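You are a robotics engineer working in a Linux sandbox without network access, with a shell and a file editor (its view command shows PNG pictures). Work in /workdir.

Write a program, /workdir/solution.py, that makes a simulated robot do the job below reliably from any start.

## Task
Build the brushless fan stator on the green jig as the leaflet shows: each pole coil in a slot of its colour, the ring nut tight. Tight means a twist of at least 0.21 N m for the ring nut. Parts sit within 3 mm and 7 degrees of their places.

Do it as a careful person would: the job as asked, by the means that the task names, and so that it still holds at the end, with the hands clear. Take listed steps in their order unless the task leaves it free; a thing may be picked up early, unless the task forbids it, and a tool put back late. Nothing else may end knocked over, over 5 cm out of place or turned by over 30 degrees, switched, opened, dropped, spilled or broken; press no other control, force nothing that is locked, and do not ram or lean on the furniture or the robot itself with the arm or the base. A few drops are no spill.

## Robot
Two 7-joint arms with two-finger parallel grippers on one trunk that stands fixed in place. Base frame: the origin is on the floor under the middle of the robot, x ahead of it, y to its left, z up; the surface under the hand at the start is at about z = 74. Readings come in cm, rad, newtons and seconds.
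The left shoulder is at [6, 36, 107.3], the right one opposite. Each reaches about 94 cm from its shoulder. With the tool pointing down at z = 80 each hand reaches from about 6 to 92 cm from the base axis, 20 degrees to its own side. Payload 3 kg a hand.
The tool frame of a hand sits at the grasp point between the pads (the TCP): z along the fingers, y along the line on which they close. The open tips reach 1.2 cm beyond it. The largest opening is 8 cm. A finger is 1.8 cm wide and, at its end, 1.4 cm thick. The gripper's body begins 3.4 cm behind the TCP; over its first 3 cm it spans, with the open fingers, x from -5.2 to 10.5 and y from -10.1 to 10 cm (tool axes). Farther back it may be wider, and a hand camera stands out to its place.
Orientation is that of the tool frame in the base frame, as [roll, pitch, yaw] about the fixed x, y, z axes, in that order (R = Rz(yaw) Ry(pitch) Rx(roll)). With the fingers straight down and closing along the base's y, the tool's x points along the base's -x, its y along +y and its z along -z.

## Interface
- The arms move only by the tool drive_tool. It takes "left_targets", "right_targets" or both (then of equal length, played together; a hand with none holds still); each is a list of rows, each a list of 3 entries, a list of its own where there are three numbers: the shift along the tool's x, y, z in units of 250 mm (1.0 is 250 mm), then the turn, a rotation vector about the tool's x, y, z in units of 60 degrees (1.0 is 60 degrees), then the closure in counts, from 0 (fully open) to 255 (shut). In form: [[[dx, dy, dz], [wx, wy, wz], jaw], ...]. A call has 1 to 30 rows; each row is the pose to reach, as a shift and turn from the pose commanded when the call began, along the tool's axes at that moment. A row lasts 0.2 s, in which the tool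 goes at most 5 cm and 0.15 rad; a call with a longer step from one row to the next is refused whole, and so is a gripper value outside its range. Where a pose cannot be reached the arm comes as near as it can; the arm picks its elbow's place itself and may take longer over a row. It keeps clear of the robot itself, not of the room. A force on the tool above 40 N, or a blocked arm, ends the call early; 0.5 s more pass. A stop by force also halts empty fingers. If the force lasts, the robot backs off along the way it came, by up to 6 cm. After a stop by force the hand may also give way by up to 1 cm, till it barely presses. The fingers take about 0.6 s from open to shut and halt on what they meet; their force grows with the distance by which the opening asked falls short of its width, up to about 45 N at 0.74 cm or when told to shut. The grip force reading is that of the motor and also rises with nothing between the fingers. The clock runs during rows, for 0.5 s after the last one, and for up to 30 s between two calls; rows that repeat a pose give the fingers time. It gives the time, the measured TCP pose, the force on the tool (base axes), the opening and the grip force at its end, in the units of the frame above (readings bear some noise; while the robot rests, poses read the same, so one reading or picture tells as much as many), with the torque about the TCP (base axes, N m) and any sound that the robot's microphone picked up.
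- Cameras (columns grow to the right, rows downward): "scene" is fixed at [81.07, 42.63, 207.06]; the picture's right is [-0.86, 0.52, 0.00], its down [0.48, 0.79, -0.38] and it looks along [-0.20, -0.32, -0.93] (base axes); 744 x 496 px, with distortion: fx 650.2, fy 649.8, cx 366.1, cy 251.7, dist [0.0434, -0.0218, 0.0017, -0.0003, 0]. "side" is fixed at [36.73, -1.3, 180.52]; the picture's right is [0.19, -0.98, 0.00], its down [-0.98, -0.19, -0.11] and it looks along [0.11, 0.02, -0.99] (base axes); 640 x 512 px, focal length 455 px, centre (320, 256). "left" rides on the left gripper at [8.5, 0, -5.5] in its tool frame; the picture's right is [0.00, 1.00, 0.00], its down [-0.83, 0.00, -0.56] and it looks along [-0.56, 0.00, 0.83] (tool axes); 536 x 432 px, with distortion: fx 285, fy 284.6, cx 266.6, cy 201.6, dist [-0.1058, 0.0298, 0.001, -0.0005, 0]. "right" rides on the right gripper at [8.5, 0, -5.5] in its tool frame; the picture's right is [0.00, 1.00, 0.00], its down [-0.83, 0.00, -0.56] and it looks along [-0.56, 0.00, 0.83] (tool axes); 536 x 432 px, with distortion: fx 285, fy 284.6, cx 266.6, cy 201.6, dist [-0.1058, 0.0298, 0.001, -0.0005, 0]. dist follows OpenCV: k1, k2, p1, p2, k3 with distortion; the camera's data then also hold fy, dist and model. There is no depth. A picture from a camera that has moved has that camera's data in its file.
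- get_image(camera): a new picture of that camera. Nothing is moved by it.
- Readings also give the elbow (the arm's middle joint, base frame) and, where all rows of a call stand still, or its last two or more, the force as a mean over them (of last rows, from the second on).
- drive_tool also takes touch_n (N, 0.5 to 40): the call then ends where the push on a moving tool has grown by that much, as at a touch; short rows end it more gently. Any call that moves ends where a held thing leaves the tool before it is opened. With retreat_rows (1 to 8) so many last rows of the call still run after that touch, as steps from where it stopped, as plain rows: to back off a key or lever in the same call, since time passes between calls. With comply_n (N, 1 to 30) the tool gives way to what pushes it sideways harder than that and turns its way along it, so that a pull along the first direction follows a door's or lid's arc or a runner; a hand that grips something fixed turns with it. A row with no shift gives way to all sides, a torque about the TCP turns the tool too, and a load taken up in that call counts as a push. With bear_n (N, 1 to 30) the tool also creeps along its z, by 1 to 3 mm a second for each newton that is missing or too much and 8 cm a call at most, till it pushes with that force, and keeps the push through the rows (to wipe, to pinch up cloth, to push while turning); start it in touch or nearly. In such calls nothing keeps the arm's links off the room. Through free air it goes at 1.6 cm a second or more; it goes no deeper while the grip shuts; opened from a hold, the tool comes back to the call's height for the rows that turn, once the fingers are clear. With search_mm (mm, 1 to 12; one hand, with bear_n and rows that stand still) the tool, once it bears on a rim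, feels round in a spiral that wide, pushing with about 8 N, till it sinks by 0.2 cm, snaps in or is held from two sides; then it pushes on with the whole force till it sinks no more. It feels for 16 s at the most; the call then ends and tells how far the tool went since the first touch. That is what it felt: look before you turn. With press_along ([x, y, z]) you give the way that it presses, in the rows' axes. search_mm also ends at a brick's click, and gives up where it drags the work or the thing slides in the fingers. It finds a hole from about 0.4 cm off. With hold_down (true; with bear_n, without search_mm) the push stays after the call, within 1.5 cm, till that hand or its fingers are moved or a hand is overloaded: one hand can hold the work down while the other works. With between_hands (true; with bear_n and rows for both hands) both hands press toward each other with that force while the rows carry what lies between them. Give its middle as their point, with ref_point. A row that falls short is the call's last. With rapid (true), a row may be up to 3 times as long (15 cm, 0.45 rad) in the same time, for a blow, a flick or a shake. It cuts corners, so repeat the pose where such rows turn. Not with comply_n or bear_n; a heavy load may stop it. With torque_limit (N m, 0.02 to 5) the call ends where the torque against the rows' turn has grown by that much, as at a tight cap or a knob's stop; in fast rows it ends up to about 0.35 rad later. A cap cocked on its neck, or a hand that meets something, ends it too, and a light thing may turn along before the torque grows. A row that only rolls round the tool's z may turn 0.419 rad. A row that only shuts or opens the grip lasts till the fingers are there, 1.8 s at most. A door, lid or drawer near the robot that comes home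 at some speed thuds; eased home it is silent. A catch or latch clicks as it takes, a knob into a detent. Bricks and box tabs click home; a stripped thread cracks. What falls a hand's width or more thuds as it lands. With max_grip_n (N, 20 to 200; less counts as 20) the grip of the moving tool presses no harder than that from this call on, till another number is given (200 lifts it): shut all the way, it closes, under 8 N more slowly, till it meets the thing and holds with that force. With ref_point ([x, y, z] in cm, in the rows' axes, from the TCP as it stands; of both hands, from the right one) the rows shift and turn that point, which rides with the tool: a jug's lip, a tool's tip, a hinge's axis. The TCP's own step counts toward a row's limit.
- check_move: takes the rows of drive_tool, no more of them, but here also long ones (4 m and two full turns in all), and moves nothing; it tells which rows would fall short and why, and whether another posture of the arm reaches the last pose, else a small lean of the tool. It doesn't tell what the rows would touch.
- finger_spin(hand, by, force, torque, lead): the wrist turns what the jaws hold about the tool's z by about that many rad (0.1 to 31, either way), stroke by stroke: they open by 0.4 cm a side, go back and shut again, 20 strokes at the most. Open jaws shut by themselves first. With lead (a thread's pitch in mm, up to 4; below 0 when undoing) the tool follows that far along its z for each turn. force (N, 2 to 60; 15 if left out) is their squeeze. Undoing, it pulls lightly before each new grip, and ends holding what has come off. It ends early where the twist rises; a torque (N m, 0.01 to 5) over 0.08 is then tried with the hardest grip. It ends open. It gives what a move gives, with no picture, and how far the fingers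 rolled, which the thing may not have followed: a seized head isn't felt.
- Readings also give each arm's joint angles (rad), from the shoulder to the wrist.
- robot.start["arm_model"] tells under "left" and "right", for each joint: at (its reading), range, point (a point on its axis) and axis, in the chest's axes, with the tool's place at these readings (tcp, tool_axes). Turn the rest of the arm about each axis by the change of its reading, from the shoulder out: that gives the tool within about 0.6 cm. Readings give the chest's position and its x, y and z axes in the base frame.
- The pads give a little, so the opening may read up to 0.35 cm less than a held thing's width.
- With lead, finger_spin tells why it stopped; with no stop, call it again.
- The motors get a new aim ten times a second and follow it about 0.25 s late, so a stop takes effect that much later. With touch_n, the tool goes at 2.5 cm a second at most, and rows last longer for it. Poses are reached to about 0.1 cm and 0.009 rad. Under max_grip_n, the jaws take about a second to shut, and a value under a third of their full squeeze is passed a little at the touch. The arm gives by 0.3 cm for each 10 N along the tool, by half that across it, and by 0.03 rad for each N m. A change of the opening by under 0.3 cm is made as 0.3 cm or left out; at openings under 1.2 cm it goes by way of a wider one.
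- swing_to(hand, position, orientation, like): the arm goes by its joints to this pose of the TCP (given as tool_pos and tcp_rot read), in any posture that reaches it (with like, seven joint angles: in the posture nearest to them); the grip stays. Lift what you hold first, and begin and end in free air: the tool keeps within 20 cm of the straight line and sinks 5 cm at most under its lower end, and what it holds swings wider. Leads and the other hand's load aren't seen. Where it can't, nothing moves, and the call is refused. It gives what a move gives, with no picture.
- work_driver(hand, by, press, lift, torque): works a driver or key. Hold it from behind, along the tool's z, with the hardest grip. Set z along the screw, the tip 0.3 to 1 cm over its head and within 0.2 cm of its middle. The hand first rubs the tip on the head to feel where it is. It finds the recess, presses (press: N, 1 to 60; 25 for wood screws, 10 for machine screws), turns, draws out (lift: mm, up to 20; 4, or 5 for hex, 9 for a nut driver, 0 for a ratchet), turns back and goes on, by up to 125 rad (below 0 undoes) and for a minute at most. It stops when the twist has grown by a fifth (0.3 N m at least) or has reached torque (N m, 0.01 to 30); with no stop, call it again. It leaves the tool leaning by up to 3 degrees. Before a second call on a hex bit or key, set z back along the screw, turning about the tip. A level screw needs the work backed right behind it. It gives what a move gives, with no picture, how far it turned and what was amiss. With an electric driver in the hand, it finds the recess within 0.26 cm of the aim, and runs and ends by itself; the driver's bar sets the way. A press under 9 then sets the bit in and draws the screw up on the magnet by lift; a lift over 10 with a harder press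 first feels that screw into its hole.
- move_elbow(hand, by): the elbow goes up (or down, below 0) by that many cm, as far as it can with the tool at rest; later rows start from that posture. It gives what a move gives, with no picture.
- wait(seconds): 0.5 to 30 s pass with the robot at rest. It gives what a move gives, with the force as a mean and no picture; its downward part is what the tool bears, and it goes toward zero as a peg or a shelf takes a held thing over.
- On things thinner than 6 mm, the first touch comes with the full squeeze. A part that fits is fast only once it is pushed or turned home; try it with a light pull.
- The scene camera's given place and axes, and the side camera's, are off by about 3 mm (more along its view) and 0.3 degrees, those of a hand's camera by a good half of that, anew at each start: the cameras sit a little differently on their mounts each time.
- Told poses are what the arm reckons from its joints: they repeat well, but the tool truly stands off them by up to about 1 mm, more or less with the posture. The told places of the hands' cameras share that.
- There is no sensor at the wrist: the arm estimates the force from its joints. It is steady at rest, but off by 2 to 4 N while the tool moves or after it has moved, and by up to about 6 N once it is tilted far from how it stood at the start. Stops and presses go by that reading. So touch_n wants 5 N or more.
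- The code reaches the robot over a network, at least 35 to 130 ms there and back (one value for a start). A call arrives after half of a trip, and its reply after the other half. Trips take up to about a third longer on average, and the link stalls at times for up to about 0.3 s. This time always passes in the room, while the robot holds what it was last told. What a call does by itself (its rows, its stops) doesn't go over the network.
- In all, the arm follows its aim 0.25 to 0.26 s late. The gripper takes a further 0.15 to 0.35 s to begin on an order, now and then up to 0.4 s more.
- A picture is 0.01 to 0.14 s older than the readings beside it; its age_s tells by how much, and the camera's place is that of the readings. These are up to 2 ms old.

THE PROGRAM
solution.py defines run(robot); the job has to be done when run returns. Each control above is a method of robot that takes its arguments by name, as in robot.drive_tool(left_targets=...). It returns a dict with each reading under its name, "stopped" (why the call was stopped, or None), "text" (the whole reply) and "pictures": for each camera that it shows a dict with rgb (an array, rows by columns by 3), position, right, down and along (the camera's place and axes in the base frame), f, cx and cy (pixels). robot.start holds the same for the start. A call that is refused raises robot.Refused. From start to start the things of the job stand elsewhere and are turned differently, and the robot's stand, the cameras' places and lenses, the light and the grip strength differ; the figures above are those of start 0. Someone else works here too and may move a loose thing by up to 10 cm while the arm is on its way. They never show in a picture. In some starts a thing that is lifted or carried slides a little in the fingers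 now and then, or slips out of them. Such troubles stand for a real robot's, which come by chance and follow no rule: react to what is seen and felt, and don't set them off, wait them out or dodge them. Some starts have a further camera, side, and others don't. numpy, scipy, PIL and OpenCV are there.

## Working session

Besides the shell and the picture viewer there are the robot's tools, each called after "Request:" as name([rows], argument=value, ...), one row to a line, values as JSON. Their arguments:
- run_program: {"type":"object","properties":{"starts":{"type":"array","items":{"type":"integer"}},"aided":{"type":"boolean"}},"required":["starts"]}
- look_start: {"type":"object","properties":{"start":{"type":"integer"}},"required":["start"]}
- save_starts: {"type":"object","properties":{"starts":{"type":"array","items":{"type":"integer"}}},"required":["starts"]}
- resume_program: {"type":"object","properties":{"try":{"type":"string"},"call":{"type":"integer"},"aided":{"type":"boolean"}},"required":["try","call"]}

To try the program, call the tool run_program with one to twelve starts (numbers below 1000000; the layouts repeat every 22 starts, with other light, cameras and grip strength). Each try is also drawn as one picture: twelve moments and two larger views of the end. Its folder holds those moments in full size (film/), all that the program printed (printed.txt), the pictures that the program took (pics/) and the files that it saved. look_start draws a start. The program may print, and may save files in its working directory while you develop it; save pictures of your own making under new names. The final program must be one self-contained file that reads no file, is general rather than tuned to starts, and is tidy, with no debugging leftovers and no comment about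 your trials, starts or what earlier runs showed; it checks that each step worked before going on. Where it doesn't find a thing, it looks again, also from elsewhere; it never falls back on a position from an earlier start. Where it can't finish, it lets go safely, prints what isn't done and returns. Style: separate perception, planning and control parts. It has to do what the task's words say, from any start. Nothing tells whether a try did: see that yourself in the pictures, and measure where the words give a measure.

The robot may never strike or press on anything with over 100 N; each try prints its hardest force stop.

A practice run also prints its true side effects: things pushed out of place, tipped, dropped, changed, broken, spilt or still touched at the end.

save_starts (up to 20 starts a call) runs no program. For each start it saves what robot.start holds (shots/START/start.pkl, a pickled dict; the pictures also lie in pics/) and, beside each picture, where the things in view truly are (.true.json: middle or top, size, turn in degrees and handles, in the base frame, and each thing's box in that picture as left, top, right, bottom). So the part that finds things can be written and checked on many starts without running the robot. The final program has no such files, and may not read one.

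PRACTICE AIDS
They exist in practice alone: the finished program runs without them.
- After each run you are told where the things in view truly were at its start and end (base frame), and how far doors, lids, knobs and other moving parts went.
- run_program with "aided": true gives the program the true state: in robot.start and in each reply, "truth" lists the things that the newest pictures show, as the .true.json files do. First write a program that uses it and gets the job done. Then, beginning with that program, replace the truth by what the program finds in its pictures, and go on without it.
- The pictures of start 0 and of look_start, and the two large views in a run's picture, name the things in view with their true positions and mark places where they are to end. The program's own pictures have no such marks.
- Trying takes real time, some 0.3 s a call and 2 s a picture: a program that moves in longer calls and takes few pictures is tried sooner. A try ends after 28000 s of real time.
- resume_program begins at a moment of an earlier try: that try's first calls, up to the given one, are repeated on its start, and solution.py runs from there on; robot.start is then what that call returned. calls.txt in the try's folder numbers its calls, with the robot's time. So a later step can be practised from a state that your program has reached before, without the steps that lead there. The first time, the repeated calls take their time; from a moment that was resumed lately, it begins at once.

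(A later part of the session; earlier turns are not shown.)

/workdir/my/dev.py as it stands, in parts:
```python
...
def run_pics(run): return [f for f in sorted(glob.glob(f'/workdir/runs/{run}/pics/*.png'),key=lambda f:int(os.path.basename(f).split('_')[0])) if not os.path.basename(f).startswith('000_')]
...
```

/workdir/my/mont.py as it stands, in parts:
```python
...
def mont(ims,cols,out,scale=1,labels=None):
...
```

Request:
run_program(starts=[8,10,12,13,14,15], aided=true)

```text
start 8: the program ran to its end; ended at 649 s after 259 calls; force stops 0; side effects: none; picture: runs/017_start8/film.png
truly, at the start (base frame, cm): red pole coil middle [66.3, 35.7, 75.5], turned 3.0 degrees; yellow pole coil middle [46.2, 18.9, 75.5], turned -40.0 degrees; blue pole coil middle [79.4, 20.6, 75.5], turned -61.0 degrees; red pole coil middle [57.4, 26.7, 75.5], turned 141.0 degrees; yellow pole coil middle [60.7, 19.1, 75.5], turned 128.0 degrees; blue pole coil middle [53.3, 10.3, 75.5], turned -168.0 degrees; clamp disc middle [50.1, -3.7, 74.7], turned 8.0 degrees; nylon spacer middle [56.6, -8.6, 74.6], turned 2.0 degrees; driver board middle [72.7, -14.8, 74.7], turned 7.0 degrees; ring nut middle [62.2, -15.6, 74.7], turned -70.0 degrees; stator hub middle [65.7, 3.0, 80.0], turned -90.0 degrees; spares box lid flap middle [44.7, 36.9, 74.1], turned to 0.0 degrees (shut 90.0, open 0.0); spares box left lid wing middle [55.3, 46.2, 74.1], turned to 0.0 degrees (shut 90.0, open 0.0); spares box lid middle [44.7, 46.5, 74.1], turned to 0.0 degrees (shut 90.0, open 0.0); spares box right lid wing middle [34.2, 46.2, 74.1], turned to 0.0 degrees (shut 90.0, open 0.0); rotor ring middle [76.7, -34.5, 74.8], turned -90.0 degrees
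truly, at the end (base frame, cm): red pole coil middle [65.7, -1.1, 78.9], turned -87.0 degrees; yellow pole coil middle [69.2, 0.9, 78.9], turned -30.0 degrees; blue pole coil middle [69.3, 5.0, 78.9], turned 31.0 degrees; red pole coil middle [65.7, 7.1, 78.9], turned 93.0 degrees; yellow pole coil middle [62.2, 5.1, 78.9], turned 149.0 degrees; blue pole coil middle [62.2, 1.0, 78.9], turned -149.0 degrees; clamp disc middle [65.7, 3.0, 80.3], turned 6.0 degrees; nylon spacer middle [65.7, 3.0, 81.6], turned 0.0 degrees; driver board middle [65.7, 3.0, 82.9], turned 27.0 degrees; ring nut middle [65.7, 3.0, 84.3], turned -87.0 degrees; wound fan stator middle [76.7, -50.5, 82.5], turned -90.0 degrees; leaflet middle [76.6, 69.0, 87.3], turned -90.0 degrees; bottom cover middle [64.1, -63.0, 77.1], turned -90.0 degrees; top cover middle [61.9, -42.5, 76.0], turned -90.0 degrees; wooden stator ring middle [76.7, -50.5, 75.0], turned -90.0 degrees; spares box left back ear middle [56.3, 56.6, 74.1], turned to 0.0 degrees (shut 90.0, open 0.0)
truly, parts that move: spares box lid flap turns from 90 (shut) to 0 (open) degrees: 0 at the start, 0 to 0 on the way, 0 at the end; spares box left lid wing turns from 90 (shut) to 0 (open) degrees: 0 at the start, 0 to 0 on the way, 0 at the end; spares box lid turns from 90 (shut) to 0 (open) degrees: 0 at the start, 0 to 0 on the way, 0 at the end; spares box right lid wing turns from 90 (shut) to 0 (open) degrees: 0 at the start, 0 to 0 on the way, 0 at the end; spares box back wall turns from 90 (shut) to 0 (open) degrees: -0 at the start, -0 to -0 on the way, -0 at the end; spares box left back ear turns from 90 (shut) to 0 (open) degrees: 0 at the start, 0 to 0 on the way, 0 at the end; spares box left side turns from 90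 (shut) to 0 (open) degrees: 0 at the start, 0 to 0 on the way, 0 at the end
Setback with the yellow coil: the fingers didn't get hold of it
The stator is built and its ring nut is tight.

start 10: the program ran to its end; ended at 680 s after 257 calls; force stops 0; side effects: none; picture: runs/017_start10/film.png
truly, at the start (base frame, cm): red pole coil middle [74.2, 19.0, 75.5], turned 172.0 degrees; yellow pole coil middle [68.7, -14.4, 75.5], turned 92.0 degrees; blue pole coil middle [78.9, 12.1, 75.5], turned 15.0 degrees; red pole coil middle [85.5, -11.7, 75.5], turned 163.0 degrees; yellow pole coil middle [71.0, 11.5, 75.5], turned 100.0 degrees; blue pole coil middle [73.6, 26.1, 75.5], turned -170.0 degrees; clamp disc middle [76.3, -22.8, 74.7], turned 44.0 degrees; nylon spacer middle [54.3, -25.2, 74.6], turned -78.0 degrees; driver board middle [56.0, -8.3, 74.7], turned 82.0 degrees; ring nut middle [67.1, -28.1, 74.7], turned -97.0 degrees; spares box lid flap middle [54.7, 31.9, 74.1], turned to 0.0 degrees (shut 90.0, open 0.0); spares box left lid wing middle [65.2, 41.2, 74.1], turned to 0.0 degrees (shut 90.0, open 0.0); spares box lid middle [54.7, 41.5, 74.1], turned to 0.0 degrees (shut 90.0, open 0.0); stator hub middle [75.7, -2.0, 80.0], turned -90.0 degrees; top cover middle [71.9, -47.5, 76.0], turned -90.0 degrees; spares box back wall middle [54.7, 51.6, 74.1], turned to -0.0 degrees (shut 90.0, open 0.0)
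truly, at the end (base frame, cm): red pole coil middle [75.7, 2.1, 78.9], turned 92.0 degrees; yellow pole coil middle [72.2, 0.1, 78.9], turned 150.0 degrees; blue pole coil middle [72.1, -4.0, 78.9], turned -150.0 degrees; red pole coil middle [75.7, -6.1, 78.9], turned -88.0 degrees; yellow pole coil middle [79.2, -4.1, 78.9], turned -30.0 degrees; blue pole coil middle [79.2, 0.0, 78.9], turned 31.0 degrees; clamp disc middle [75.7, -2.0, 80.3], turned 46.0 degrees; nylon spacer middle [75.7, -2.0, 81.6], turned -84.0 degrees; driver board middle [75.7, -2.0, 82.9], turned 87.0 degrees; ring nut middle [75.7, -2.0, 84.3], turned -116.0 degrees; top cover middle [71.9, -47.5, 76.0], turned -90.0 degrees; leaflet middle [86.6, 64.0, 87.3], turned -90.0 degrees; spares box left lid wing middle [65.2, 41.2, 74.1], turned to 0.0 degrees (shut 90.0, open 0.0); bottom cover middle [74.1, -68.0, 77.1], turned -90.0 degrees; wound fan stator middle [86.7, -55.5, 82.5], turned -90.0 degrees; spares box lid middle [54.7, 41.5, 74.1], turned to 0.0 degrees (shut 90.0, open 0.0)
truly, parts that move: spares box lid flap turns from 90 (shut) to 0 (open) degrees: 0 at the start, 0 to 0 on the way, 0 at the end; spares box left lid wing turns from 90 (shut) to 0 (open) degrees: 0 at the start, 0 to 0 on the way, 0 at the end; spares box lid turns from 90 (shut) to 0 (open) degrees: 0 at the start, 0 to 0 on the way, 0 at the end; spares box back wall turns from 90 (shut) to 0 (open) degrees: -0 at the start, -0 to -0 on the way, -0 at the end; spares box left back ear turns from 90 (shut) to 0 (open) degrees: 0 at the start, 0 to 0 on the way, 0 at the end; spares box right lid wing turns from 90 (shut) to 0 (open) degrees: 0 at the start, 0 to 0 on the way, 0 at the end; spares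 box left side turns from 90 (shut) to 0 (open) degrees: 0 at the start, 0 to 0 on the way, 0 at the end
Setback with the blue coil: stopped in row 5 (left hand): the held thing left the tool; the commanded pose is now the measured one
The stator is built and its ring nut is tight.

start 12: the program ran to its end; ended at 598 s after 222 calls; force stops 0; side effects: none; picture: runs/017_start12/film.png
truly, at the start (base frame, cm): red pole coil middle [77.3, -4.5, 75.5], turned 57.0 degrees; yellow pole coil middle [59.2, -26.5, 75.5], turned 1.0 degrees; blue pole coil middle [68.5, 18.4, 75.5], turned -117.0 degrees; red pole coil middle [66.6, -28.2, 75.5], turned -175.0 degrees; yellow pole coil middle [39.2, -4.3, 75.5], turned -169.0 degrees; blue pole coil middle [48.2, 3.6, 75.5], turned 15.0 degrees; clamp disc middle [50.2, -10.5, 74.7], turned 132.0 degrees; nylon spacer middle [56.7, -19.2, 74.6], turned 30.0 degrees; driver board middle [75.9, -23.6, 74.7], turned 168.0 degrees; ring nut middle [78.1, -14.1, 74.7], turned 80.0 degrees; stator hub middle [65.7, -12.0, 80.0], turned -90.0 degrees; spares box left lid wing middle [55.2, 31.2, 74.1], turned to 0.0 degrees (shut 90.0, open 0.0); spares box lid flap middle [44.7, 21.9, 74.1], turned to 0.0 degrees (shut 90.0, open 0.0)
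truly, at the end (base frame, cm): red pole coil middle [65.7, -16.1, 78.9], turned -90.0 degrees; yellow pole coil middle [69.2, -14.1, 78.9], turned -32.0 degrees; blue pole coil middle [62.2, -14.0, 78.9], turned -151.0 degrees; red pole coil middle [65.7, -8.0, 78.9], turned 91.0 degrees; yellow pole coil middle [62.2, -9.9, 78.9], turned 148.0 degrees; blue pole coil middle [69.2, -10.0, 78.9], turned 31.0 degrees; clamp disc middle [65.7, -12.0, 80.3], turned 101.0 degrees; nylon spacer middle [65.7, -12.0, 81.6], turned 90.0 degrees; driver board middle [65.7, -12.0, 82.9], turned -149.0 degrees; ring nut middle [65.7, -12.0, 84.3], turned 95.0 degrees; leaflet middle [76.6, 54.0, 87.3], turned -90.0 degrees; top cover middle [61.9, -57.5, 76.0], turned -90.0 degrees; rotor ring middle [76.7, -49.5, 74.8], turned -90.0 degrees; wound fan stator middle [76.7, -65.5, 82.5], turned -90.0 degrees; spares box left side middle [56.3, 52.2, 74.1], turned to 0.0 degrees (shut 90.0, open 0.0); spares box left back ear middle [56.2, 41.6, 74.1], turned to 0.0 degrees (shut 90.0, open 0.0)
truly, parts that move: spares box left lid wing turns from 90 (shut) to 0 (open) degrees: 0 at the start, 0 to 0 on the way, 0 at the end; spares box lid flap turns from 90 (shut) to 0 (open) degrees: 0 at the start, 0 to 0 on the way, 0 at the end; spares box lid turns from 90 (shut) to 0 (open) degrees: 0 at the start, 0 to 0 on the way, 0 at the end; spares box right lid wing turns from 90 (shut) to 0 (open) degrees: 0 at the start, 0 to 0 on the way, 0 at the end; spares box left back ear turns from 90 (shut) to 0 (open) degrees: 0 at the start, 0 to 0 on the way, 0 at the end; spares box left side turns from 90 (shut) to 0 (open) degrees: 0 at the start, 0 to 0 on the way, 0 at the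 end; spares box left front ear turns from 90 (shut) to 0 (open) degrees: -0 at the start, -0 to -0 on the way, -0 at the end
The stator is built and its ring nut is tight.

start 13: the program ran to its end; ended at 562 s after 222 calls; force stops 0; side effects: none; picture: runs/017_start13/film.png
truly, at the start (base frame, cm): red pole coil middle [68.4, -2.1, 75.5], turned -53.0 degrees; yellow pole coil middle [47.2, 5.2, 75.5], turned 26.0 degrees; blue pole coil middle [70.2, -28.3, 75.5], turned -59.0 degrees; red pole coil middle [45.5, -8.2, 75.5], turned -101.0 degrees; yellow pole coil middle [52.7, -16.4, 75.5], turned 124.0 degrees; blue pole coil middle [42.5, -23.1, 75.5], turned 22.0 degrees; clamp disc middle [61.3, -32.3, 74.7], turned -12.0 degrees; nylon spacer middle [55.4, -51.9, 74.6], turned -108.0 degrees; driver board middle [76.4, -40.6, 74.7], turned 139.0 degrees; ring nut middle [79.0, -24.4, 74.7], turned -173.0 degrees; stator hub middle [65.7, -17.0, 80.0], turned -90.0 degrees; top cover middle [61.9, -62.5, 76.0], turned -90.0 degrees; spares box left lid wing middle [55.2, 26.2, 74.1], turned to 0.0 degrees (shut 90.0, open 0.0); spares box lid flap middle [44.7, 16.9, 74.1], turned to 0.0 degrees (shut 90.0, open 0.0); rotor ring middle [76.7, -54.5, 74.8], turned -90.0 degrees
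truly, at the end (base frame, cm): red pole coil middle [65.7, -13.0, 78.9], turned 91.0 degrees; yellow pole coil middle [69.2, -19.1, 78.9], turned -29.0 degrees; blue pole coil middle [69.2, -15.0, 78.9], turned 32.0 degrees; red pole coil middle [65.7, -21.1, 78.9], turned -89.0 degrees; yellow pole coil middle [62.2, -14.9, 78.9], turned 151.0 degrees; blue pole coil middle [62.1, -19.0, 78.9], turned -150.0 degrees; clamp disc middle [65.7, -17.1, 80.3], turned -15.0 degrees; nylon spacer middle [65.7, -17.0, 81.6], turned -78.0 degrees; driver board middle [65.7, -17.0, 82.9], turned 148.0 degrees; ring nut middle [65.7, -17.0, 84.3], turned -161.0 degrees; leaflet middle [76.6, 49.0, 87.3], turned -90.0 degrees; top cover middle [61.9, -62.5, 76.0], turned -90.0 degrees; rotor ring middle [76.7, -54.5, 74.8], turned -90.0 degrees; spares box left side middle [56.3, 47.2, 74.1], turned to 0.0 degrees (shut 90.0, open 0.0); spares box left front ear middle [56.3, 57.9, 74.1], turned to -0.0 degrees (shut 90.0, open 0.0); wound fan stator middle [76.7, -70.5, 82.5], turned -90.0 degrees
truly, parts that move: spares box left lid wing turns from 90 (shut) to 0 (open) degrees: 0 at the start, 0 to 0 on the way, 0 at the end; spares box lid flap turns from 90 (shut) to 0 (open) degrees: 0 at the start, 0 to 0 on the way, 0 at the end; spares box lid turns from 90 (shut) to 0 (open) degrees: 0 at the start, 0 to 0 on the way, 0 at the end; spares box right lid wing turns from 90 (shut) to 0 (open) degrees: 0 at the start, 0 to 0 on the way, 0 at the end; spares box left back ear turns from 90 (shut) to 0 (open) degrees: 0 at the start, 0 to 0 on the way, 0 at the end; spares box left side turns from 90 (shut) to 0 (open) degrees: 0 at the start, 0 to 0 on the way, 0 at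 the end; spares box left front ear turns from 90 (shut) to 0 (open) degrees: -0 at the start, -0 to -0 on the way, -0 at the end
The stator is built and its ring nut is tight.

start 14: the program ran to its end; ended at 580 s after 221 calls; force stops 0; side effects: none; picture: runs/017_start14/film.png
truly, at the start (base frame, cm): red pole coil middle [59.9, -20.8, 75.5], turned 18.0 degrees; yellow pole coil middle [61.6, 22.2, 75.5], turned 36.0 degrees; blue pole coil middle [69.0, -21.5, 75.5], turned 139.0 degrees; red pole coil middle [47.0, 18.3, 75.5], turned 170.0 degrees; yellow pole coil middle [66.2, 13.8, 75.5], turned 140.0 degrees; blue pole coil middle [60.8, 4.6, 75.5], turned 29.0 degrees; clamp disc middle [70.1, 5.6, 74.7], turned -7.0 degrees; nylon spacer middle [49.8, -24.4, 74.6], turned 124.0 degrees; driver board middle [46.4, -12.9, 74.7], turned -169.0 degrees; ring nut middle [56.3, -13.4, 74.7], turned 108.0 degrees; stator hub middle [65.7, -7.0, 80.0], turned -90.0 degrees; spares box lid flap middle [44.7, 26.9, 74.1], turned to 0.0 degrees (shut 90.0, open 0.0); top cover middle [61.9, -52.5, 76.0], turned -90.0 degrees; rotor ring middle [76.7, -44.5, 74.8], turned -90.0 degrees; spares box left lid wing middle [55.3, 36.2, 74.1], turned to 0.0 degrees (shut 90.0, open 0.0); spares box lid middle [44.7, 36.5, 74.1], turned to 0.0 degrees (shut 90.0, open 0.0)
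truly, at the end (base frame, cm): red pole coil middle [65.7, -2.9, 78.9], turned 91.0 degrees; yellow pole coil middle [69.2, -9.1, 78.9], turned -31.0 degrees; blue pole coil middle [69.2, -5.0, 78.9], turned 29.0 degrees; red pole coil middle [65.7, -11.1, 78.9], turned -90.0 degrees; yellow pole coil middle [62.2, -4.9, 78.9], turned 149.0 degrees; blue pole coil middle [62.2, -9.0, 78.9], turned -150.0 degrees; clamp disc middle [65.6, -7.0, 80.3], turned -1.0 degrees; nylon spacer middle [65.6, -7.0, 81.6], turned 125.0 degrees; driver board middle [65.7, -7.0, 82.9], turned -149.0 degrees; ring nut middle [65.7, -7.0, 84.3], turned 123.0 degrees; leaflet middle [76.6, 59.0, 87.3], turned -90.0 degrees; top cover middle [61.9, -52.5, 76.0], turned -90.0 degrees; wound fan stator middle [76.7, -60.5, 82.5], turned -90.0 degrees; spares box left side middle [56.3, 57.2, 74.1], turned to 0.0 degrees (shut 90.0, open 0.0); spares box left back ear middle [56.3, 46.6, 74.1], turned to 0.0 degrees (shut 90.0, open 0.0); rotor ring middle [76.7, -44.5, 74.8], turned -90.0 degrees
truly, parts that move: spares box lid flap turns from 90 (shut) to 0 (open) degrees: 0 at the start, 0 to 0 on the way, 0 at the end; spares box left lid wing turns from 90 (shut) to 0 (open) degrees: 0 at the start, 0 to 0 on the way, 0 at the end; spares box lid turns from 90 (shut) to 0 (open) degrees: 0 at the start, 0 to 0 on the way, 0 at the end; spares box right lid wing turns from 90 (shut) to 0 (open) degrees: 0 at the start, 0 to 0 on the way, 0 at the end; spares box left side turns from 90 (shut) to 0 (open) degrees: 0 at the start, 0 to 0 on the way, 0 at the end; spares box left back ear turns from 90 (shut) to 0 (open) degrees: 0 at the start, 0 to 0 on the way, 0 at the end; spares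 box left front ear turns from 90 (shut) to 0 (open) degrees: -0 at the start, -0 to -0 on the way, -0 at the end; spares box back wall turns from 90 (shut) to 0 (open) degrees: -0 at the start, -0 to -0 on the way, -0 at the end
The stator is built and its ring nut is tight.

start 15: the program ran to its end; ended at 798 s after 339 calls; force stops 0; side effects: none; picture: runs/017_start15/film.png
truly, at the start (base frame, cm): red pole coil middle [43.4, 3.0, 75.5], turned -43.0 degrees; yellow pole coil middle [69.4, 9.6, 75.5], turned -62.0 degrees; blue pole coil middle [68.6, 26.7, 75.5], turned -123.0 degrees; red pole coil middle [46.2, 12.7, 75.5], turned -15.0 degrees; yellow pole coil middle [59.6, 7.2, 75.5], turned 111.0 degrees; blue pole coil middle [51.0, 2.9, 75.5], turned 101.0 degrees; clamp disc middle [44.6, -6.7, 74.7], turned 39.0 degrees; nylon spacer middle [47.1, -21.4, 74.6], turned 147.0 degrees; driver board middle [72.2, -17.9, 74.7], turned -23.0 degrees; ring nut middle [52.7, -26.4, 74.7], turned -27.0 degrees; spares box lid flap middle [44.7, 31.9, 74.1], turned to 0.0 degrees (shut 90.0, open 0.0); stator hub middle [65.7, -2.0, 80.0], turned -90.0 degrees; spares box left lid wing middle [55.3, 41.2, 74.1], turned to 0.0 degrees (shut 90.0, open 0.0); spares box lid middle [44.7, 41.5, 74.1], turned to 0.0 degrees (shut 90.0, open 0.0); spares box right lid wing middle [34.2, 41.2, 74.1], turned to 0.0 degrees (shut 90.0, open 0.0); spares box left back ear middle [56.3, 51.6, 74.1], turned to 0.0 degrees (shut 90.0, open 0.0)
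truly, at the end (base frame, cm): red pole coil middle [65.7, -6.1, 78.9], turned -91.0 degrees; yellow pole coil middle [69.2, -4.2, 78.9], turned -34.0 degrees; blue pole coil middle [62.0, 28.0, 75.6], turned -38.0 degrees; red pole coil middle [65.6, 2.2, 78.9], turned 92.0 degrees; yellow pole coil middle [62.2, 0.0, 78.9], turned 150.0 degrees; blue pole coil middle [69.2, -0.1, 78.9], turned 30.0 degrees; clamp disc middle [44.6, -6.7, 74.7], turned 39.0 degrees; nylon spacer middle [47.1, -21.4, 74.6], turned 147.0 degrees; driver board middle [72.2, -17.9, 74.7], turned -23.0 degrees; ring nut middle [52.7, -26.4, 74.7], turned -27.0 degrees; leaflet middle [76.6, 64.0, 87.3], turned -90.0 degrees; wound fan stator middle [76.7, -55.5, 82.5], turned -90.0 degrees; top cover middle [61.9, -47.5, 76.0], turned -90.0 degrees; wooden stator ring middle [76.7, -55.5, 75.0], turned -90.0 degrees; spares box left back ear middle [56.2, 51.6, 74.2], turned to 0.0 degrees (shut 90.0, open 0.0); bottom cover middle [64.1, -68.0, 77.1], turned -90.0 degrees
truly, parts that move: spares box lid flap turns from 90 (shut) to 0 (open) degrees: 0 at the start, 0 to 0 on the way, 0 at the end; spares box left lid wing turns from 90 (shut) to 0 (open) degrees: 0 at the start, 0 to 0.1 on the way, 0.1 at the end; spares box lid turns from 90 (shut) to 0 (open) degrees: 0 at the start, 0 to 0 on the way, 0 at the end; spares box right lid wing turns from 90 (shut) to 0 (open) degrees: 0 at the start, 0 to 0 on the way, 0 at the end; spares box left back ear turns from 90 (shut) to 0 (open) degrees: 0 at the start, 0 to 0 on the way, 0 at the end; spares box left side turns from 90 (shut) to 0 (open) degrees: 0 at the start, 0 to 0 on the way, 0 at the end; spares box back wall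 turns from 90 (shut) to 0 (open) degrees: -0 at the start, -0 to -0 on the way, -0 at the end; spares box left front ear turns from 90 (shut) to 0 (open) degrees: 0 at the start, 0 to 0 on the way, 0 at the end
Setback with the red coil: stopped in row 5 (right hand): the held thing left the tool; the commanded pose is now the measured one
Setback with the blue coil: stopped in row 7 (left hand): the held thing left the tool; the commanded pose is now the measured one
Setback with the blue coil: the fingers met something on the way down
Stopped: the blue coil couldn't be fitted. Not done: fit the blue coil, fit the clamp disc, fit the nylon spacer, fit the driver board, fit the ring nut, tighten the ring nut.
```

```bash
cd /workdir/my; python3 rep.py 017; echo; sed -n '/CHOOSE blue/,$p' /workdir/runs/017_start15/log.txt | cut -c1-260 | head -70
```

```text
== 017_start8 649 c259 END
   160 c76 PRINT Setback with the yellow coil: the fingers didn't get hold of it
   645 c258  NUT 84.52999999999997 TRUE [65.7, 3.0, 84.3] y-87.0 t0 TRUE [65.7, 3.0, 82.9] y27.0 t0
  plan rL rL> rR yR yL yL> yR bL bL> bL cL nL dR rR
  holds -4,3 -8,-5 8,-7 1,-8 -1,-2 1,-5 -9,7 -2,-1 -10,1 -8,-6
  seen .75 .69 .78 .77 .71 .78 .69 .75 .73 .69 .77 .84 .71 .76 .94 seated .75 .76 .73 .74 .75 .71 .86 .44 .77 .82
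== 017_start10 680 c257 END
   325 c148 PRINT Setback with the blue coil: stopped in row 5 (left hand): the held thing left the tool; the commanded pose is now the measured one
   426 c201  ROUND (75.68 -1.95 82.65|-180 1 -119)
   431 c202  ROUND (75.58 -1.99 82.58|-180 2 -119)
   470 c226  ROUND (75.53 -2.00 83.96|-179 1 -105)
   676 c256  NUT 84.52999999999997 TRUE [75.7, -2.0, 84.3] y-116.0 t0 TRUE [75.7, -2.0, 82.9] y87.0 t0
  plan rL rR> rR yR yL> yR bL bL bL cR nR dR rR
  holds -3,4 -11,-1 -8,-1 -10,1 -2,3 -9,4 -5,18 15,-13 -3,-1 1,0
  seen .75 .83 .80 .77 .69 .75 .73 .73 .74 .71 .75 .75 .68 .75 .94 seated .74 .76 .73 .72 .77 .73 .82 .50 .78 .81
== 017_start12 598 c222 END
   324 c155  ROUND (65.62 -11.89 81.79|179 0 89)
   594 c221  NUT 84.52999999999997 TRUE [65.7, -12.0, 84.3] y95.0 t0 TRUE [65.7, -12.0, 82.9] y-149.0 t0
  plan rR rR> rL yR yR bR bL cL nR dR rR
  holds 9,-3 -3,-2 7,-6 -9,-4 -4,-8 7,-3 -10,12 0,-10 -8,-7 -4,-4
  seen .78 .70 .78 .79 .81 .80 .75 .77 .76 .50 .86 .92 seated .81 .75 .77 .78 .77 .73 .86 .36 .62 .67
== 017_start13 562 c222 END
   559 c221  NUT 84.52999999999997 TRUE [65.7, -17.0, 84.3] y-161.0 t0 TRUE [65.7, -17.0, 82.9] y148.0 t0
  plan rR rR> rR yR yR bR bR cR nR dR rR
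  holds -6,-2 -6,2 -1,-10 11,-8 1,-7 -7,1 3,-2 0,-7 -5,-4 -7,-5
  seen .81 .71 .81 .46 .80 .80 .75 .77 .82 .74 .83 .87 seated .78 .77 .77 .74 .69 .76 .85 .47 .78 .72
== 017_start14 580 c221 END
   575 c220  NUT 84.52999999999997 TRUE [65.7, -7.0, 84.3] y123.0 t0 TRUE [65.7, -7.0, 82.9] y-149.0 t0
  plan rR rL yL yR bR bL> bL cL nL dL rL
  holds -7,-2 -2,3 3,-3 -6,-8 -4,-8 -3,1 -4,7 -15,19 1,1 14,-6
  seen .76 .74 .75 .67 .76 .76 .68 .73 .80 .78 .82 .93 seated .74 .75 .74 .73 .72 .71 .85 .47 .79 .70
== 017_start15 798 c339 END
   79 c31 PRINT Setback with the red coil: stopped in row 5 (right hand): the held thing left the tool; the commanded pose is now the measured one
   341 c146 PRINT Setback with the blue coil: stopped in row 7 (left hand): the held thing left the tool; the commanded pose is now the measured one
   448 c194 PRINT Setback with the blue coil: the fingers met something on the way down
   792 c336 PRINT Stopped: the blue coil couldn't be fitted. Not done: fit the blue coil, fit the clamp disc, fit the nylon spacer, fit the driver board, fit the ring nut, t
  plan rR rL rL> rR> rL> rR> rR yR yL bL bR bL> bL> bL> bL> bL> bL> bL> bL> bL> bL> bL> bL> bL> bL> bL> bL> bL> bL> bL> bL> bL> bL> bL>
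  holds 5,3 -1,-2 -1,-13 10,-2 -9,-2
  seen .80 .84 .76 .81 .73 .74 .67 .68 .73 .76 .75 .80 .78 .75 .68 .75 .57 .66 .78 .74 .75 .76 .77 .77 .76 .76 .78 .77 .76 .76 .76 .77 .76 .77 .77 .77 .79 .83 .77 .79 .77 .78 .78 seated .74 .79 .80 .77 .77

328 c139 CHOOSE blue coil (68.88 26.57 75.49|0 0 -122) left final pick (68.70 26.27 76.39|180 -0 58) w2.7 goal (62.24 -3.97 78.90|0 0 -150) cpu 0
333 c142  revise pic29 ['(68.62 26.72 75.49|-0 0 -123) q0.75 TRUE [68.6, 26.7, 75.5] y-123.0 t0'] cpu 2
338 c144  feel False [-0.02 -0.02  0.03] z76.42
339 c145  grasp gap 2.69 (0.38 0.00 0.93|tip 0.0)
341 c146 STOP stopped in row 7 (left hand): the held thing left the tool; the commanded pose is now the 
341 c146 PRINT Setback with the blue coil: stopped in row 7 (left hand): the held thing left the tool; the commanded pose is now the measured one
349 c150  revise pic30 [] cpu 0
350 c152  revise pic31 [] cpu 0
354 c154  revise pic32 [] cpu 0
359 c156  revise pic33 [] cpu 0
361 c158  revise pic34 [] cpu 0
364 c160  revise pic35 ['(51.06 2.85 75.49|-0 -0 101) q0.68 TRUE [51.0, 2.9, 75.5] y101.0 t0'] cpu 2
368 c162  revise pic36 [] cpu 1
384 c171  revise pic40 ['(54.76 37.84 75.53|-90 -22 60) q0.75 TRUE [54.6, 37.7, 75.9] y60.0 t90', '(50.95 2.88 75.49|0 -0 101) q0.57 TRUE [51.0, 2.9, 75.5] y101.0 t0'] cpu 3
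384 c171  revise pic40 [] cpu 3
384 c171  revise pic40 ['(51.09 2.62 75.49|0 0 101) q0.66 TRUE [51.0, 2.9, 75.5] y101.0 t0'] cpu 3
384 c171  revise pic40 [] cpu 1
384 c171 CHOOSE blue coil (51.09 2.62 75.49|0 0 101) right final pick (51.02 2.97 76.39|180 -0 -79) w2.7 goal (69.21 0.03 78.90|0 0 30) cpu 5
405 c174  revise pic41 ['(50.98 2.83 75.49|0 0 101) q0.78 TRUE [51.0, 2.9, 75.5] y101.0 t0'] cpu 1
410 c176  feel False [-0.01 -0.01 -0.02] z76.37
411 c177  grasp gap 2.69 (0.34 0.00 0.88|tip 0.0)
415 c179  hold pic42 (0.25 0.01 0.86|tip 0.6) q0.78 (69.29 -0.05 84.14|0 -1 30) TRUE [69.3, -0.1, 84.1] y30.0 t0 cpu 0
415 c179  hub [ 0.    0.04 -0.06]
424 c184  feel True [0.   0.02 0.4 ] z79.78
425 c185  feel True [ 0.14  0.03 -0.04] z79.79
429 c188  DONE pic43 blue coil q0.77 [ 0.08 -0.02 -0.17] 1deg TRUE [69.2, -0.1, 78.9] y30.0 t0
429 c188 CHOOSE blue coil (54.76 37.84 75.53|-90 -22 60) left stage pick (55.96 37.85 78.40|168 -8 142) w0.7 goal (62.00 28.00 75.53|-90 -22 22) cpu 5
442 c192  revise pic44 ['(54.71 37.72 75.53|-90 -22 61) q0.74 TRUE [54.6, 37.7, 75.9] y60.0 t90'] cpu 2
448 c194  feel True [-0.02 -0.03  0.31] z78.71
448 c194 PRINT Setback with the blue coil: the fingers met something on the way down
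454 c198  revise pic45 ['(54.74 37.73 75.53|-90 -22 61) q0.75 TRUE [54.6, 37.7, 75.9] y60.0 t90'] cpu 2
454 c198 CHOOSE blue coil (54.74 37.73 75.53|-90 -22 61) left stage pick (55.66 37.44 77.37|173 -28 163) w3.1 goal (62.00 28.00 75.53|-90 -22 -8) cpu 5
464 c201  revise pic46 [] cpu 0
468 c203  revise pic47 ['(54.75 37.73 75.53|-90 -22 61) q0.76 TRUE [54.6, 37.7, 75.9] y60.0 t90'] cpu 1
468 c203 CHOOSE blue coil (54.75 37.73 75.53|-90 -22 61) left stage pick (55.68 37.43 77.37|173 -28 163) w3.1 goal (62.00 28.00 75.53|-90 -22 -8) cpu 5
478 c206  revise pic48 [] cpu 0
481 c208  revise pic49 ['(54.74 37.72 75.53|-90 -22 61) q0.77 TRUE [54.6, 37.7, 75.9] y60.0 t90'] cpu 2
481 c208 CHOOSE blue coil (54.74 37.72 75.53|-90 -22 61) left stage pick (55.67 37.42 77.37|173 -28 163) w3.1 goal (62.00 28.00 75.53|-90 -22 -8) cpu 6
492 c211  revise pic50 [] cpu 0
496 c213  revise pic51 ['(54.74 37.75 75.53|-90 -22 61) q0.77 TRUE [54.6, 37.7, 75.9] y60.0 t90'] cpu 2
496 c213 CHOOSE blue coil (54.74 37.75 75.53|-90 -22 61) left stage pick (55.66 37.45 77.37|173 -28 163) w3.1 goal (62.00 28.00 75.53|-90 -22 -8) cpu 6
506 c216  revise pic52 [] cpu 0
510 c218  revise pic53 ['(54.74 37.71 75.53|-90 -22 61) q0.76 TRUE [54.6, 37.7, 75.9] y60.0 t90'] cpu 2
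510 c218 CHOOSE blue coil (54.74 37.71 75.53|-90 -22 61) left stage pick (55.66 37.41 77.37|173 -28 163) w3.1 goal (62.00 28.00 75.53|-90 -22 -8) cpu 5
520 c221  revise pic54 [] cpu 0
524 c223  revise pic55 ['(54.75 37.72 75.53|-90 -22 61) q0.76 TRUE [54.6, 37.7, 75.9] y60.0 t90'] cpu 2
524 c223 CHOOSE blue coil (54.75 37.72 75.53|-90 -22 61) left stage pick (55.67 37.42 77.37|173 -28 163) w3.1 goal (62.00 28.00 75.53|-90 -22 -8) cpu 5
535 c226  revise pic56 [] cpu 0
538 c228  revise pic57 ['(54.75 37.74 75.53|-90 -22 61) q0.78 TRUE [54.6, 37.7, 75.9] y60.0 t90'] cpu 2
538 c228 CHOOSE blue coil (54.75 37.74 75.53|-90 -22 61) left stage pick (55.67 37.44 77.37|173 -28 163) w3.1 goal (62.00 28.00 75.53|-90 -22 -8) cpu 5
548 c231  revise pic58 [] cpu 0
552 c233  revise pic59 ['(54.74 37.72 75.53|-90 -22 61) q0.77 TRUE [54.6, 37.7, 75.9] y60.0 t90'] cpu 2
552 c233 CHOOSE blue coil (54.74 37.72 75.53|-90 -22 61) left stage pick (55.66 37.42 77.37|173 -28 163) w3.1 goal (62.00 28.00 75.53|-90 -22 -8) cpu 5
562 c236  revise pic60 [] cpu 0
566 c238  revise pic61 ['(54.76 37.75 75.53|-90 -22 61) q0.76 TRUE [54.6, 37.7, 75.9] y60.0 t90'] cpu 2
566 c238 CHOOSE blue coil (54.76 37.75 75.53|-90 -22 61) left stage pick (55.68 37.45 77.37|173 -28 163) w3.1 goal (62.00 28.00 75.53|-90 -22 -8) cpu 5
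576 c241  revise pic62 [] cpu 0
580 c243  revise pic63 ['(54.76 37.74 75.53|-90 -22 61) q0.76 TRUE [54.6, 37.7, 75.9] y60.0 t90'] cpu 2
580 c243 CHOOSE blue coil (54.76 37.74 75.53|-90 -22 61) left stage pick (55.68 37.44 77.37|173 -28 163) w3.1 goal (62.00 28.00 75.53|-90 -22 -8) cpu 5
590 c246  revise pic64 [] cpu 0
594 c248  revise pic65 ['(54.73 37.72 75.53|-90 -22 61) q0.76 TRUE [54.6, 37.7, 75.9] y60.0 t90'] cpu 2
594 c248 CHOOSE blue coil (54.73 37.72 75.53|-90 -22 61) left stage pick (55.65 37.42 77.37|173 -28 163) w3.1 goal (62.00 28.00 75.53|-90 -22 -8) cpu 5
604 c251  revise pic66 [] cpu 0
608 c253  revise pic67 ['(54.76 37.73 75.53|-90 -22 61) q0.77 TRUE [54.6, 37.7, 75.9] y60.0 t90'] cpu 2
608 c253 CHOOSE blue coil (54.76 37.73 75.53|-90 -22 61) left stage pick (55.68 37.44 77.37|173 -28 163) w3.1 goal (62.00 28.00 75.53|-90 -22 -8) cpu 5
618 c256  revise pic68 [] cpu 0
622 c258  revise pic69 ['(54.74 37.73 75.53|-90 -22 61) q0.76 TRUE [54.6, 37.7, 75.9] y60.0 t90'] cpu 2
622 c258 CHOOSE blue coil (54.74 37.73 75.53|-90 -22 61) left stage pick (55.67 37.44 77.37|173 -28 163) w3.1 goal (62.00 28.00 75.53|-90 -22 -8) cpu 5
632 c261  revise pic70 [] cpu 0
636 c263  revise pic71 ['(54.74 37.72 75.53|-90 -22 61) q0.77 TRUE [54.6, 37.7, 75.9] y60.0 t90'] cpu 2
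```

```bash
cd /workdir/my; tail -12 /workdir/runs/017_start15/log.txt | cut -c1-260; ls /workdir/runs/017_start15/pics | sed -n '40,50p'; cat dev.py; cat mont.py
```

```text
757 c316 CHOOSE blue coil (62.00 28.00 75.53|-90 -22 -38) left stage pick (62.22 27.83 76.19|-180 0 142) w3.0 goal (62.00 28.00 75.53|-90 -22 -38) cpu 2
762 c319  revise pic81 ['(62.03 28.01 75.53|-90 -22 -37) q0.78 TRUE [62.0, 28.1, 75.6] y-38.0 t90'] cpu 1
767 c321  feel False [-0.01  0.04  0.02] z76.21
768 c322  grasp gap 2.96 (0.25 0.00 0.67|tip 180.0)
771 c324  feel False [ 0.03 -0.03  0.21] z76.21
774 c326 CHOOSE blue coil (62.00 28.00 75.53|-90 -22 -38) left stage pick (62.22 27.83 76.19|-180 0 142) w3.0 goal (62.00 28.00 75.53|-90 -22 -38) cpu 2
779 c329  revise pic82 ['(62.01 27.98 75.53|-90 -22 -38) q0.78 TRUE [62.0, 28.1, 75.6] y-38.0 t90'] cpu 1
784 c331  feel False [ 0.   -0.   -0.03] z76.16
786 c332  grasp gap 2.96 (0.27 0.00 0.63|tip 180.0)
789 c334  feel False [ 0.06 -0.03  0.21] z76.17
792 c336 PRINT Stopped: the blue coil couldn't be fitted. Not done: fit the blue coil, fit the clamp disc, fit the nylon spacer, fit the driver board, fit the ring nut, tighten the ring nut.
798 c339 END
072_left.png
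087_right.json
087_right.png
092_left.json
092_left.png
108_right.json
108_right.png
112_right.json
112_right.png
118_right.json
118_right.png
import sys,json,glob,pickle,time,os
sys.path.insert(0,'/workdir/my')
import numpy as np, cv2
np.set_printoptions(precision=3,suppress=True,linewidth=200)
from sol import *
KIND={k.name:k for k in KINDS}
import sol
from mont import mont
def picture(p):
    d=json.load(open(p.replace('.png','.json'))); d['rgb']=cv2.imread(p)[...,::-1].copy(); return d
def rest(x,y,z,yaw): return shift(x,y,z)@turn(Z*yaw*DEG)
def overlay(view,items,size=400,pad=1.25,gamma=0.7):
    uv=view.project(place(items[0][1],items[0][0].corners)); c=(uv.max(0)+uv.min(0))/2; h=max((uv.max(0)-uv.min(0)).max()/2*pad,12)
    s=size/(2*h); M=np.array([[s,0,size/2-s*c[0]],[0,s,size/2-s*c[1]]])
    im=cv2.warpAffine((255*np.clip(view.rgb[...,::-1]*.55,0,1)**gamma).astype(np.uint8),M,(size,size),flags=cv2.INTER_CUBIC)
    for (shape,pose),col in zip(items,[(0,255,0),(255,255,0),(255,0,255)]):
        pts,_=view.edges_of(shape,pose)
        for q in view.project(pts): cv2.circle(im,tuple(np.round((M[:,:2]@q+M[:,2])*8).astype(int).tolist()),8,col,-1,cv2.LINE_AA,3)
    return im
def targets(view,shape,pose,grey=1.0,width=1.0):
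    points,normals=view.edges_of(shape,pose); pixels=view.project(points); local=place(inverse(pose),points)
    lev=sample(view.level,pixels[:,None]); offsets=np.linspace(-2.5,2.5,21)*width
    for _ in range(5):
        c=view.steepness(pixels[:,None]+offsets[:,None]*normals[:,None],normals[:,None],grey)/lev
        pull=c**2*np.exp(-.5*(offsets/width)**2)+1e-9; pixels=pixels+normals*(pull@offsets/pull.sum(1))[:,None]
    w=pull.max(1)/(pull.max(1)+.04**2)
    return local,normals,pixels,w
def kind_of(name): return name.replace(' pole','')
def truths(p):
    return [(kind_of(t['name']),rest(*t['centre'],t['yaw'])) for t in json.load(open(p.replace('.png','.true.json')))['things'] if kind_of(t['name']) in KIND]
def scatter(sets,xr,yr,xs,ys,size=700):
    im=np.full((size,size,3),255,np.uint8)
    f=lambda x,y:(int((x-xr[0])/(xr[1]-xr[0])*size),int((yr[1]-y)/(yr[1]-yr[0])*size))
    for x in np.arange(np.ceil(xr[0]/xs)*xs,xr[1],xs): cv2.line(im,f(x,yr[0]),f(x,yr[1]),(220,220,220)); cv2.putText(im,f'{x:.3g}',(f(x,0)[0],size-3),0,.4,(0,0,0))
    for y in np.arange(np.ceil(yr[0]/ys)*ys,yr[1],ys): cv2.line(im,f(xr[0],y),f(xr[1],y),(220,220,220)); cv2.putText(im,f'{y:.3g}',(2,f(0,y)[1]),0,.4,(0,0,0))
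    for x,y,c in sets:
        for a,b in zip(x,y): cv2.circle(im,f(a,b),1,c,-1)
    return im

def run_pics(run): return [f for f in sorted(glob.glob(f'/workdir/runs/{run}/pics/*.png'),key=lambda f:int(os.path.basename(f).split('_')[0])) if not os.path.basename(f).startswith('000_')]
def side_of(f): return 'left' if 'left' in os.path.basename(f) else 'right'
def layout(s):
    L=pickle.load(open('/workdir/my/layouts.pkl','rb'))[s%22]
    return [(kind_of(t['name']),rest(*t['centre'],t['yaw'])) for t in L.values() if kind_of(t['name']) in KIND or t['name']=='stator hub']
def plain_views(run):
    tc={}; out=[]
    for f in run_pics(run):
        p=picture(f); s=side_of(f)
        if s not in tc: tc[s]=table_colour(p)
        out.append(View(p,8,np.zeros(3),tc[s]))
    return out

def load_run(run):
    """n -> (View, meta)"""
    fs=run_pics(run); meta=[json.loads(l) for l in open(f'/workdir/runs/{run}/pics.jsonl')]; tc={}; out={}
    class L(dict):
        def __missing__(s,n):
            m=meta[n-1]; sd=m['side']
            if sd not in tc: tc[sd]=table_colour(picture(fs[[q['side'] for q in meta].index(sd)]))
            s[n]=View(picture(fs[n-1]),m['gap'],np.array(m['mount']),tc[sd]); return s[n]
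    return L(),{m['n']:m for m in meta}
def true_pose(m,name,near):
    c=[t for t in m['truth'] if kind_of(t['name'])==name]
    if not c: return None
    t=min(c,key=lambda t:np.linalg.norm(np.array(t['centre'])-near)); return rest(*t['centre'],t['yaw'])
def scene_of(run):
    V,M=load_run(run); vs=[V[n] for n in range(1,5)]; sc=Scene(vs,find_hub(vs,WORK_AREA)); return sc,V,M
def draw_scene(sc,k=1):
    im=cv2.resize(cv2.cvtColor(sc.table.bare*200,cv2.COLOR_GRAY2BGR),None,fx=k,fy=k)
    f=lambda p:(int((p[1]+66)*4*k),int((p[0]-30)*4*k))
    for y,x in zip(WORK_AREA.ys,sc.table.foot_x): cv2.circle(im,f((x,y)),1,(0,0,255))
    for p in sc.clutter_points(): cv2.circle(im,f(p),0,(255,120,0))
    for p in sc.loose: cv2.circle(im,f(p.position),int(8*k),(0,255,0) if sc.doubt(p)<0 else (0,160,255))
    return im[::-1,::-1].copy()
def cached_scene(run,fresh=False):
    f=f'/tmp/sc_{run}.pkl'
    if fresh or not os.path.exists(f):
        sc=scene_of(run)[0]; pickle.dump(dict(hub=sc.hub,table=sc.table,loose=[(p.kind.name,p.pose,p.quality) for p in sc.loose]),open(f,'wb'))
    d=pickle.load(open(f,'rb')); sc=Scene.__new__(Scene); sc.hub=d['hub']; sc.table=d['table']; sc.fitted=[]; sc.mishaps=[]
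    sc.loose=[Sighting(KIND[k],P,np.zeros(3),1,q,1) for k,P,q in d['loose']]
    sc.surroundings=np.vstack([sc.leaflet_points(),sc.clutter_points()]); return sc
import sys,cv2,numpy as np
def mont(ims,cols,out,scale=1,labels=None):
    ims=[cv2.resize(i,None,fx=scale,fy=scale,interpolation=cv2.INTER_CUBIC) if scale!=1 else i.copy() for i in ims]
    h=max(i.shape[0] for i in ims); w=max(i.shape[1] for i in ims)
    rows=(len(ims)+cols-1)//cols
    M=np.zeros((rows*h,cols*w,3),np.uint8)
    for k,i in enumerate(ims):
        if labels: cv2.putText(i,str(labels[k]),(3,13),0,0.45,(0,0,0),3); cv2.putText(i,str(labels[k]),(3,13),0,0.45,(0,255,255),1)
        M[k//cols*h:k//cols*h+i.shape[0],k%cols*w:k%cols*w+i.shape[1]]=i
    cv2.imwrite(out,M)
if __name__=='__main__':
    out,cols,scale=sys.argv[1],int(sys.argv[2]),float(sys.argv[3])
    fs=sys.argv[4:]
    mont([cv2.imread(f) for f in fs],cols,out,scale,[f.split('/')[-1] for f in fs])
```

```bash
cd /workdir/my; grep -n "grasp gap\|CHOOSE" /workdir/runs/017_start15/log.txt | tail -14 | cut -c1-220; cat > t17.py <<'E'
from dev import *
fs=run_pics('017_start15')
mont([cv2.imread(fs[n-1]) for n in (30,40,44,45,46,81)],3,'a.png',1,labels=(30,40,44,45,46,81))
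E
python3 t17.py
```

```text
132:650 c268 CHOOSE blue coil (54.78 37.72 75.53|-90 -22 61) left stage pick (55.70 37.43 77.37|173 -28 163) w3.1 goal (62.00 28.00 75.53|-90 -22 -8) cpu 5
135:664 c273 CHOOSE blue coil (54.77 37.73 75.53|-90 -22 62) left stage pick (56.06 37.35 77.26|167 -20 174) w3.2 goal (62.00 28.00 75.53|-90 -22 -8) cpu 5
138:682 c279  grasp gap 2.92 (0.66 -0.21 2.21|tip 114.0)
140:691 c283 CHOOSE blue coil (62.00 28.00 75.53|-90 -22 -8) left stage pick (62.28 27.96 76.19|180 0 172) w3.0 goal (62.00 28.00 75.53|-90 -22 -38) cpu 2
142:699 c286 CHOOSE blue coil (61.54 28.32 75.53|-90 -22 14) left stage pick (61.81 28.39 76.19|-180 0 -166) w3.0 goal (62.00 28.00 75.53|-90 -22 -38) cpu 3
145:713 c292  grasp gap 3.0 (0.28 0.00 0.60|tip 180.0)
147:722 c296 CHOOSE blue coil (62.00 28.00 75.53|-90 -22 -38) left stage pick (62.22 27.83 76.19|-180 -0 142) w3.0 goal (62.00 28.00 75.53|-90 -22 -38) cpu 3
150:734 c302  grasp gap 2.96 (0.27 0.00 0.69|tip 180.0)
152:740 c306 CHOOSE blue coil (62.00 28.00 75.53|-90 -22 -38) left stage pick (62.22 27.83 76.19|-180 -0 142) w3.0 goal (62.00 28.00 75.53|-90 -22 -38) cpu 2
155:751 c312  grasp gap 2.96 (0.29 0.00 0.70|tip 180.0)
157:757 c316 CHOOSE blue coil (62.00 28.00 75.53|-90 -22 -38) left stage pick (62.22 27.83 76.19|-180 0 142) w3.0 goal (62.00 28.00 75.53|-90 -22 -38) cpu 2
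160:768 c322  grasp gap 2.96 (0.25 0.00 0.67|tip 180.0)
162:774 c326 CHOOSE blue coil (62.00 28.00 75.53|-90 -22 -38) left stage pick (62.22 27.83 76.19|-180 0 142) w3.0 goal (62.00 28.00 75.53|-90 -22 -38) cpu 2
165:786 c332  grasp gap 2.96 (0.27 0.00 0.63|tip 180.0)
```

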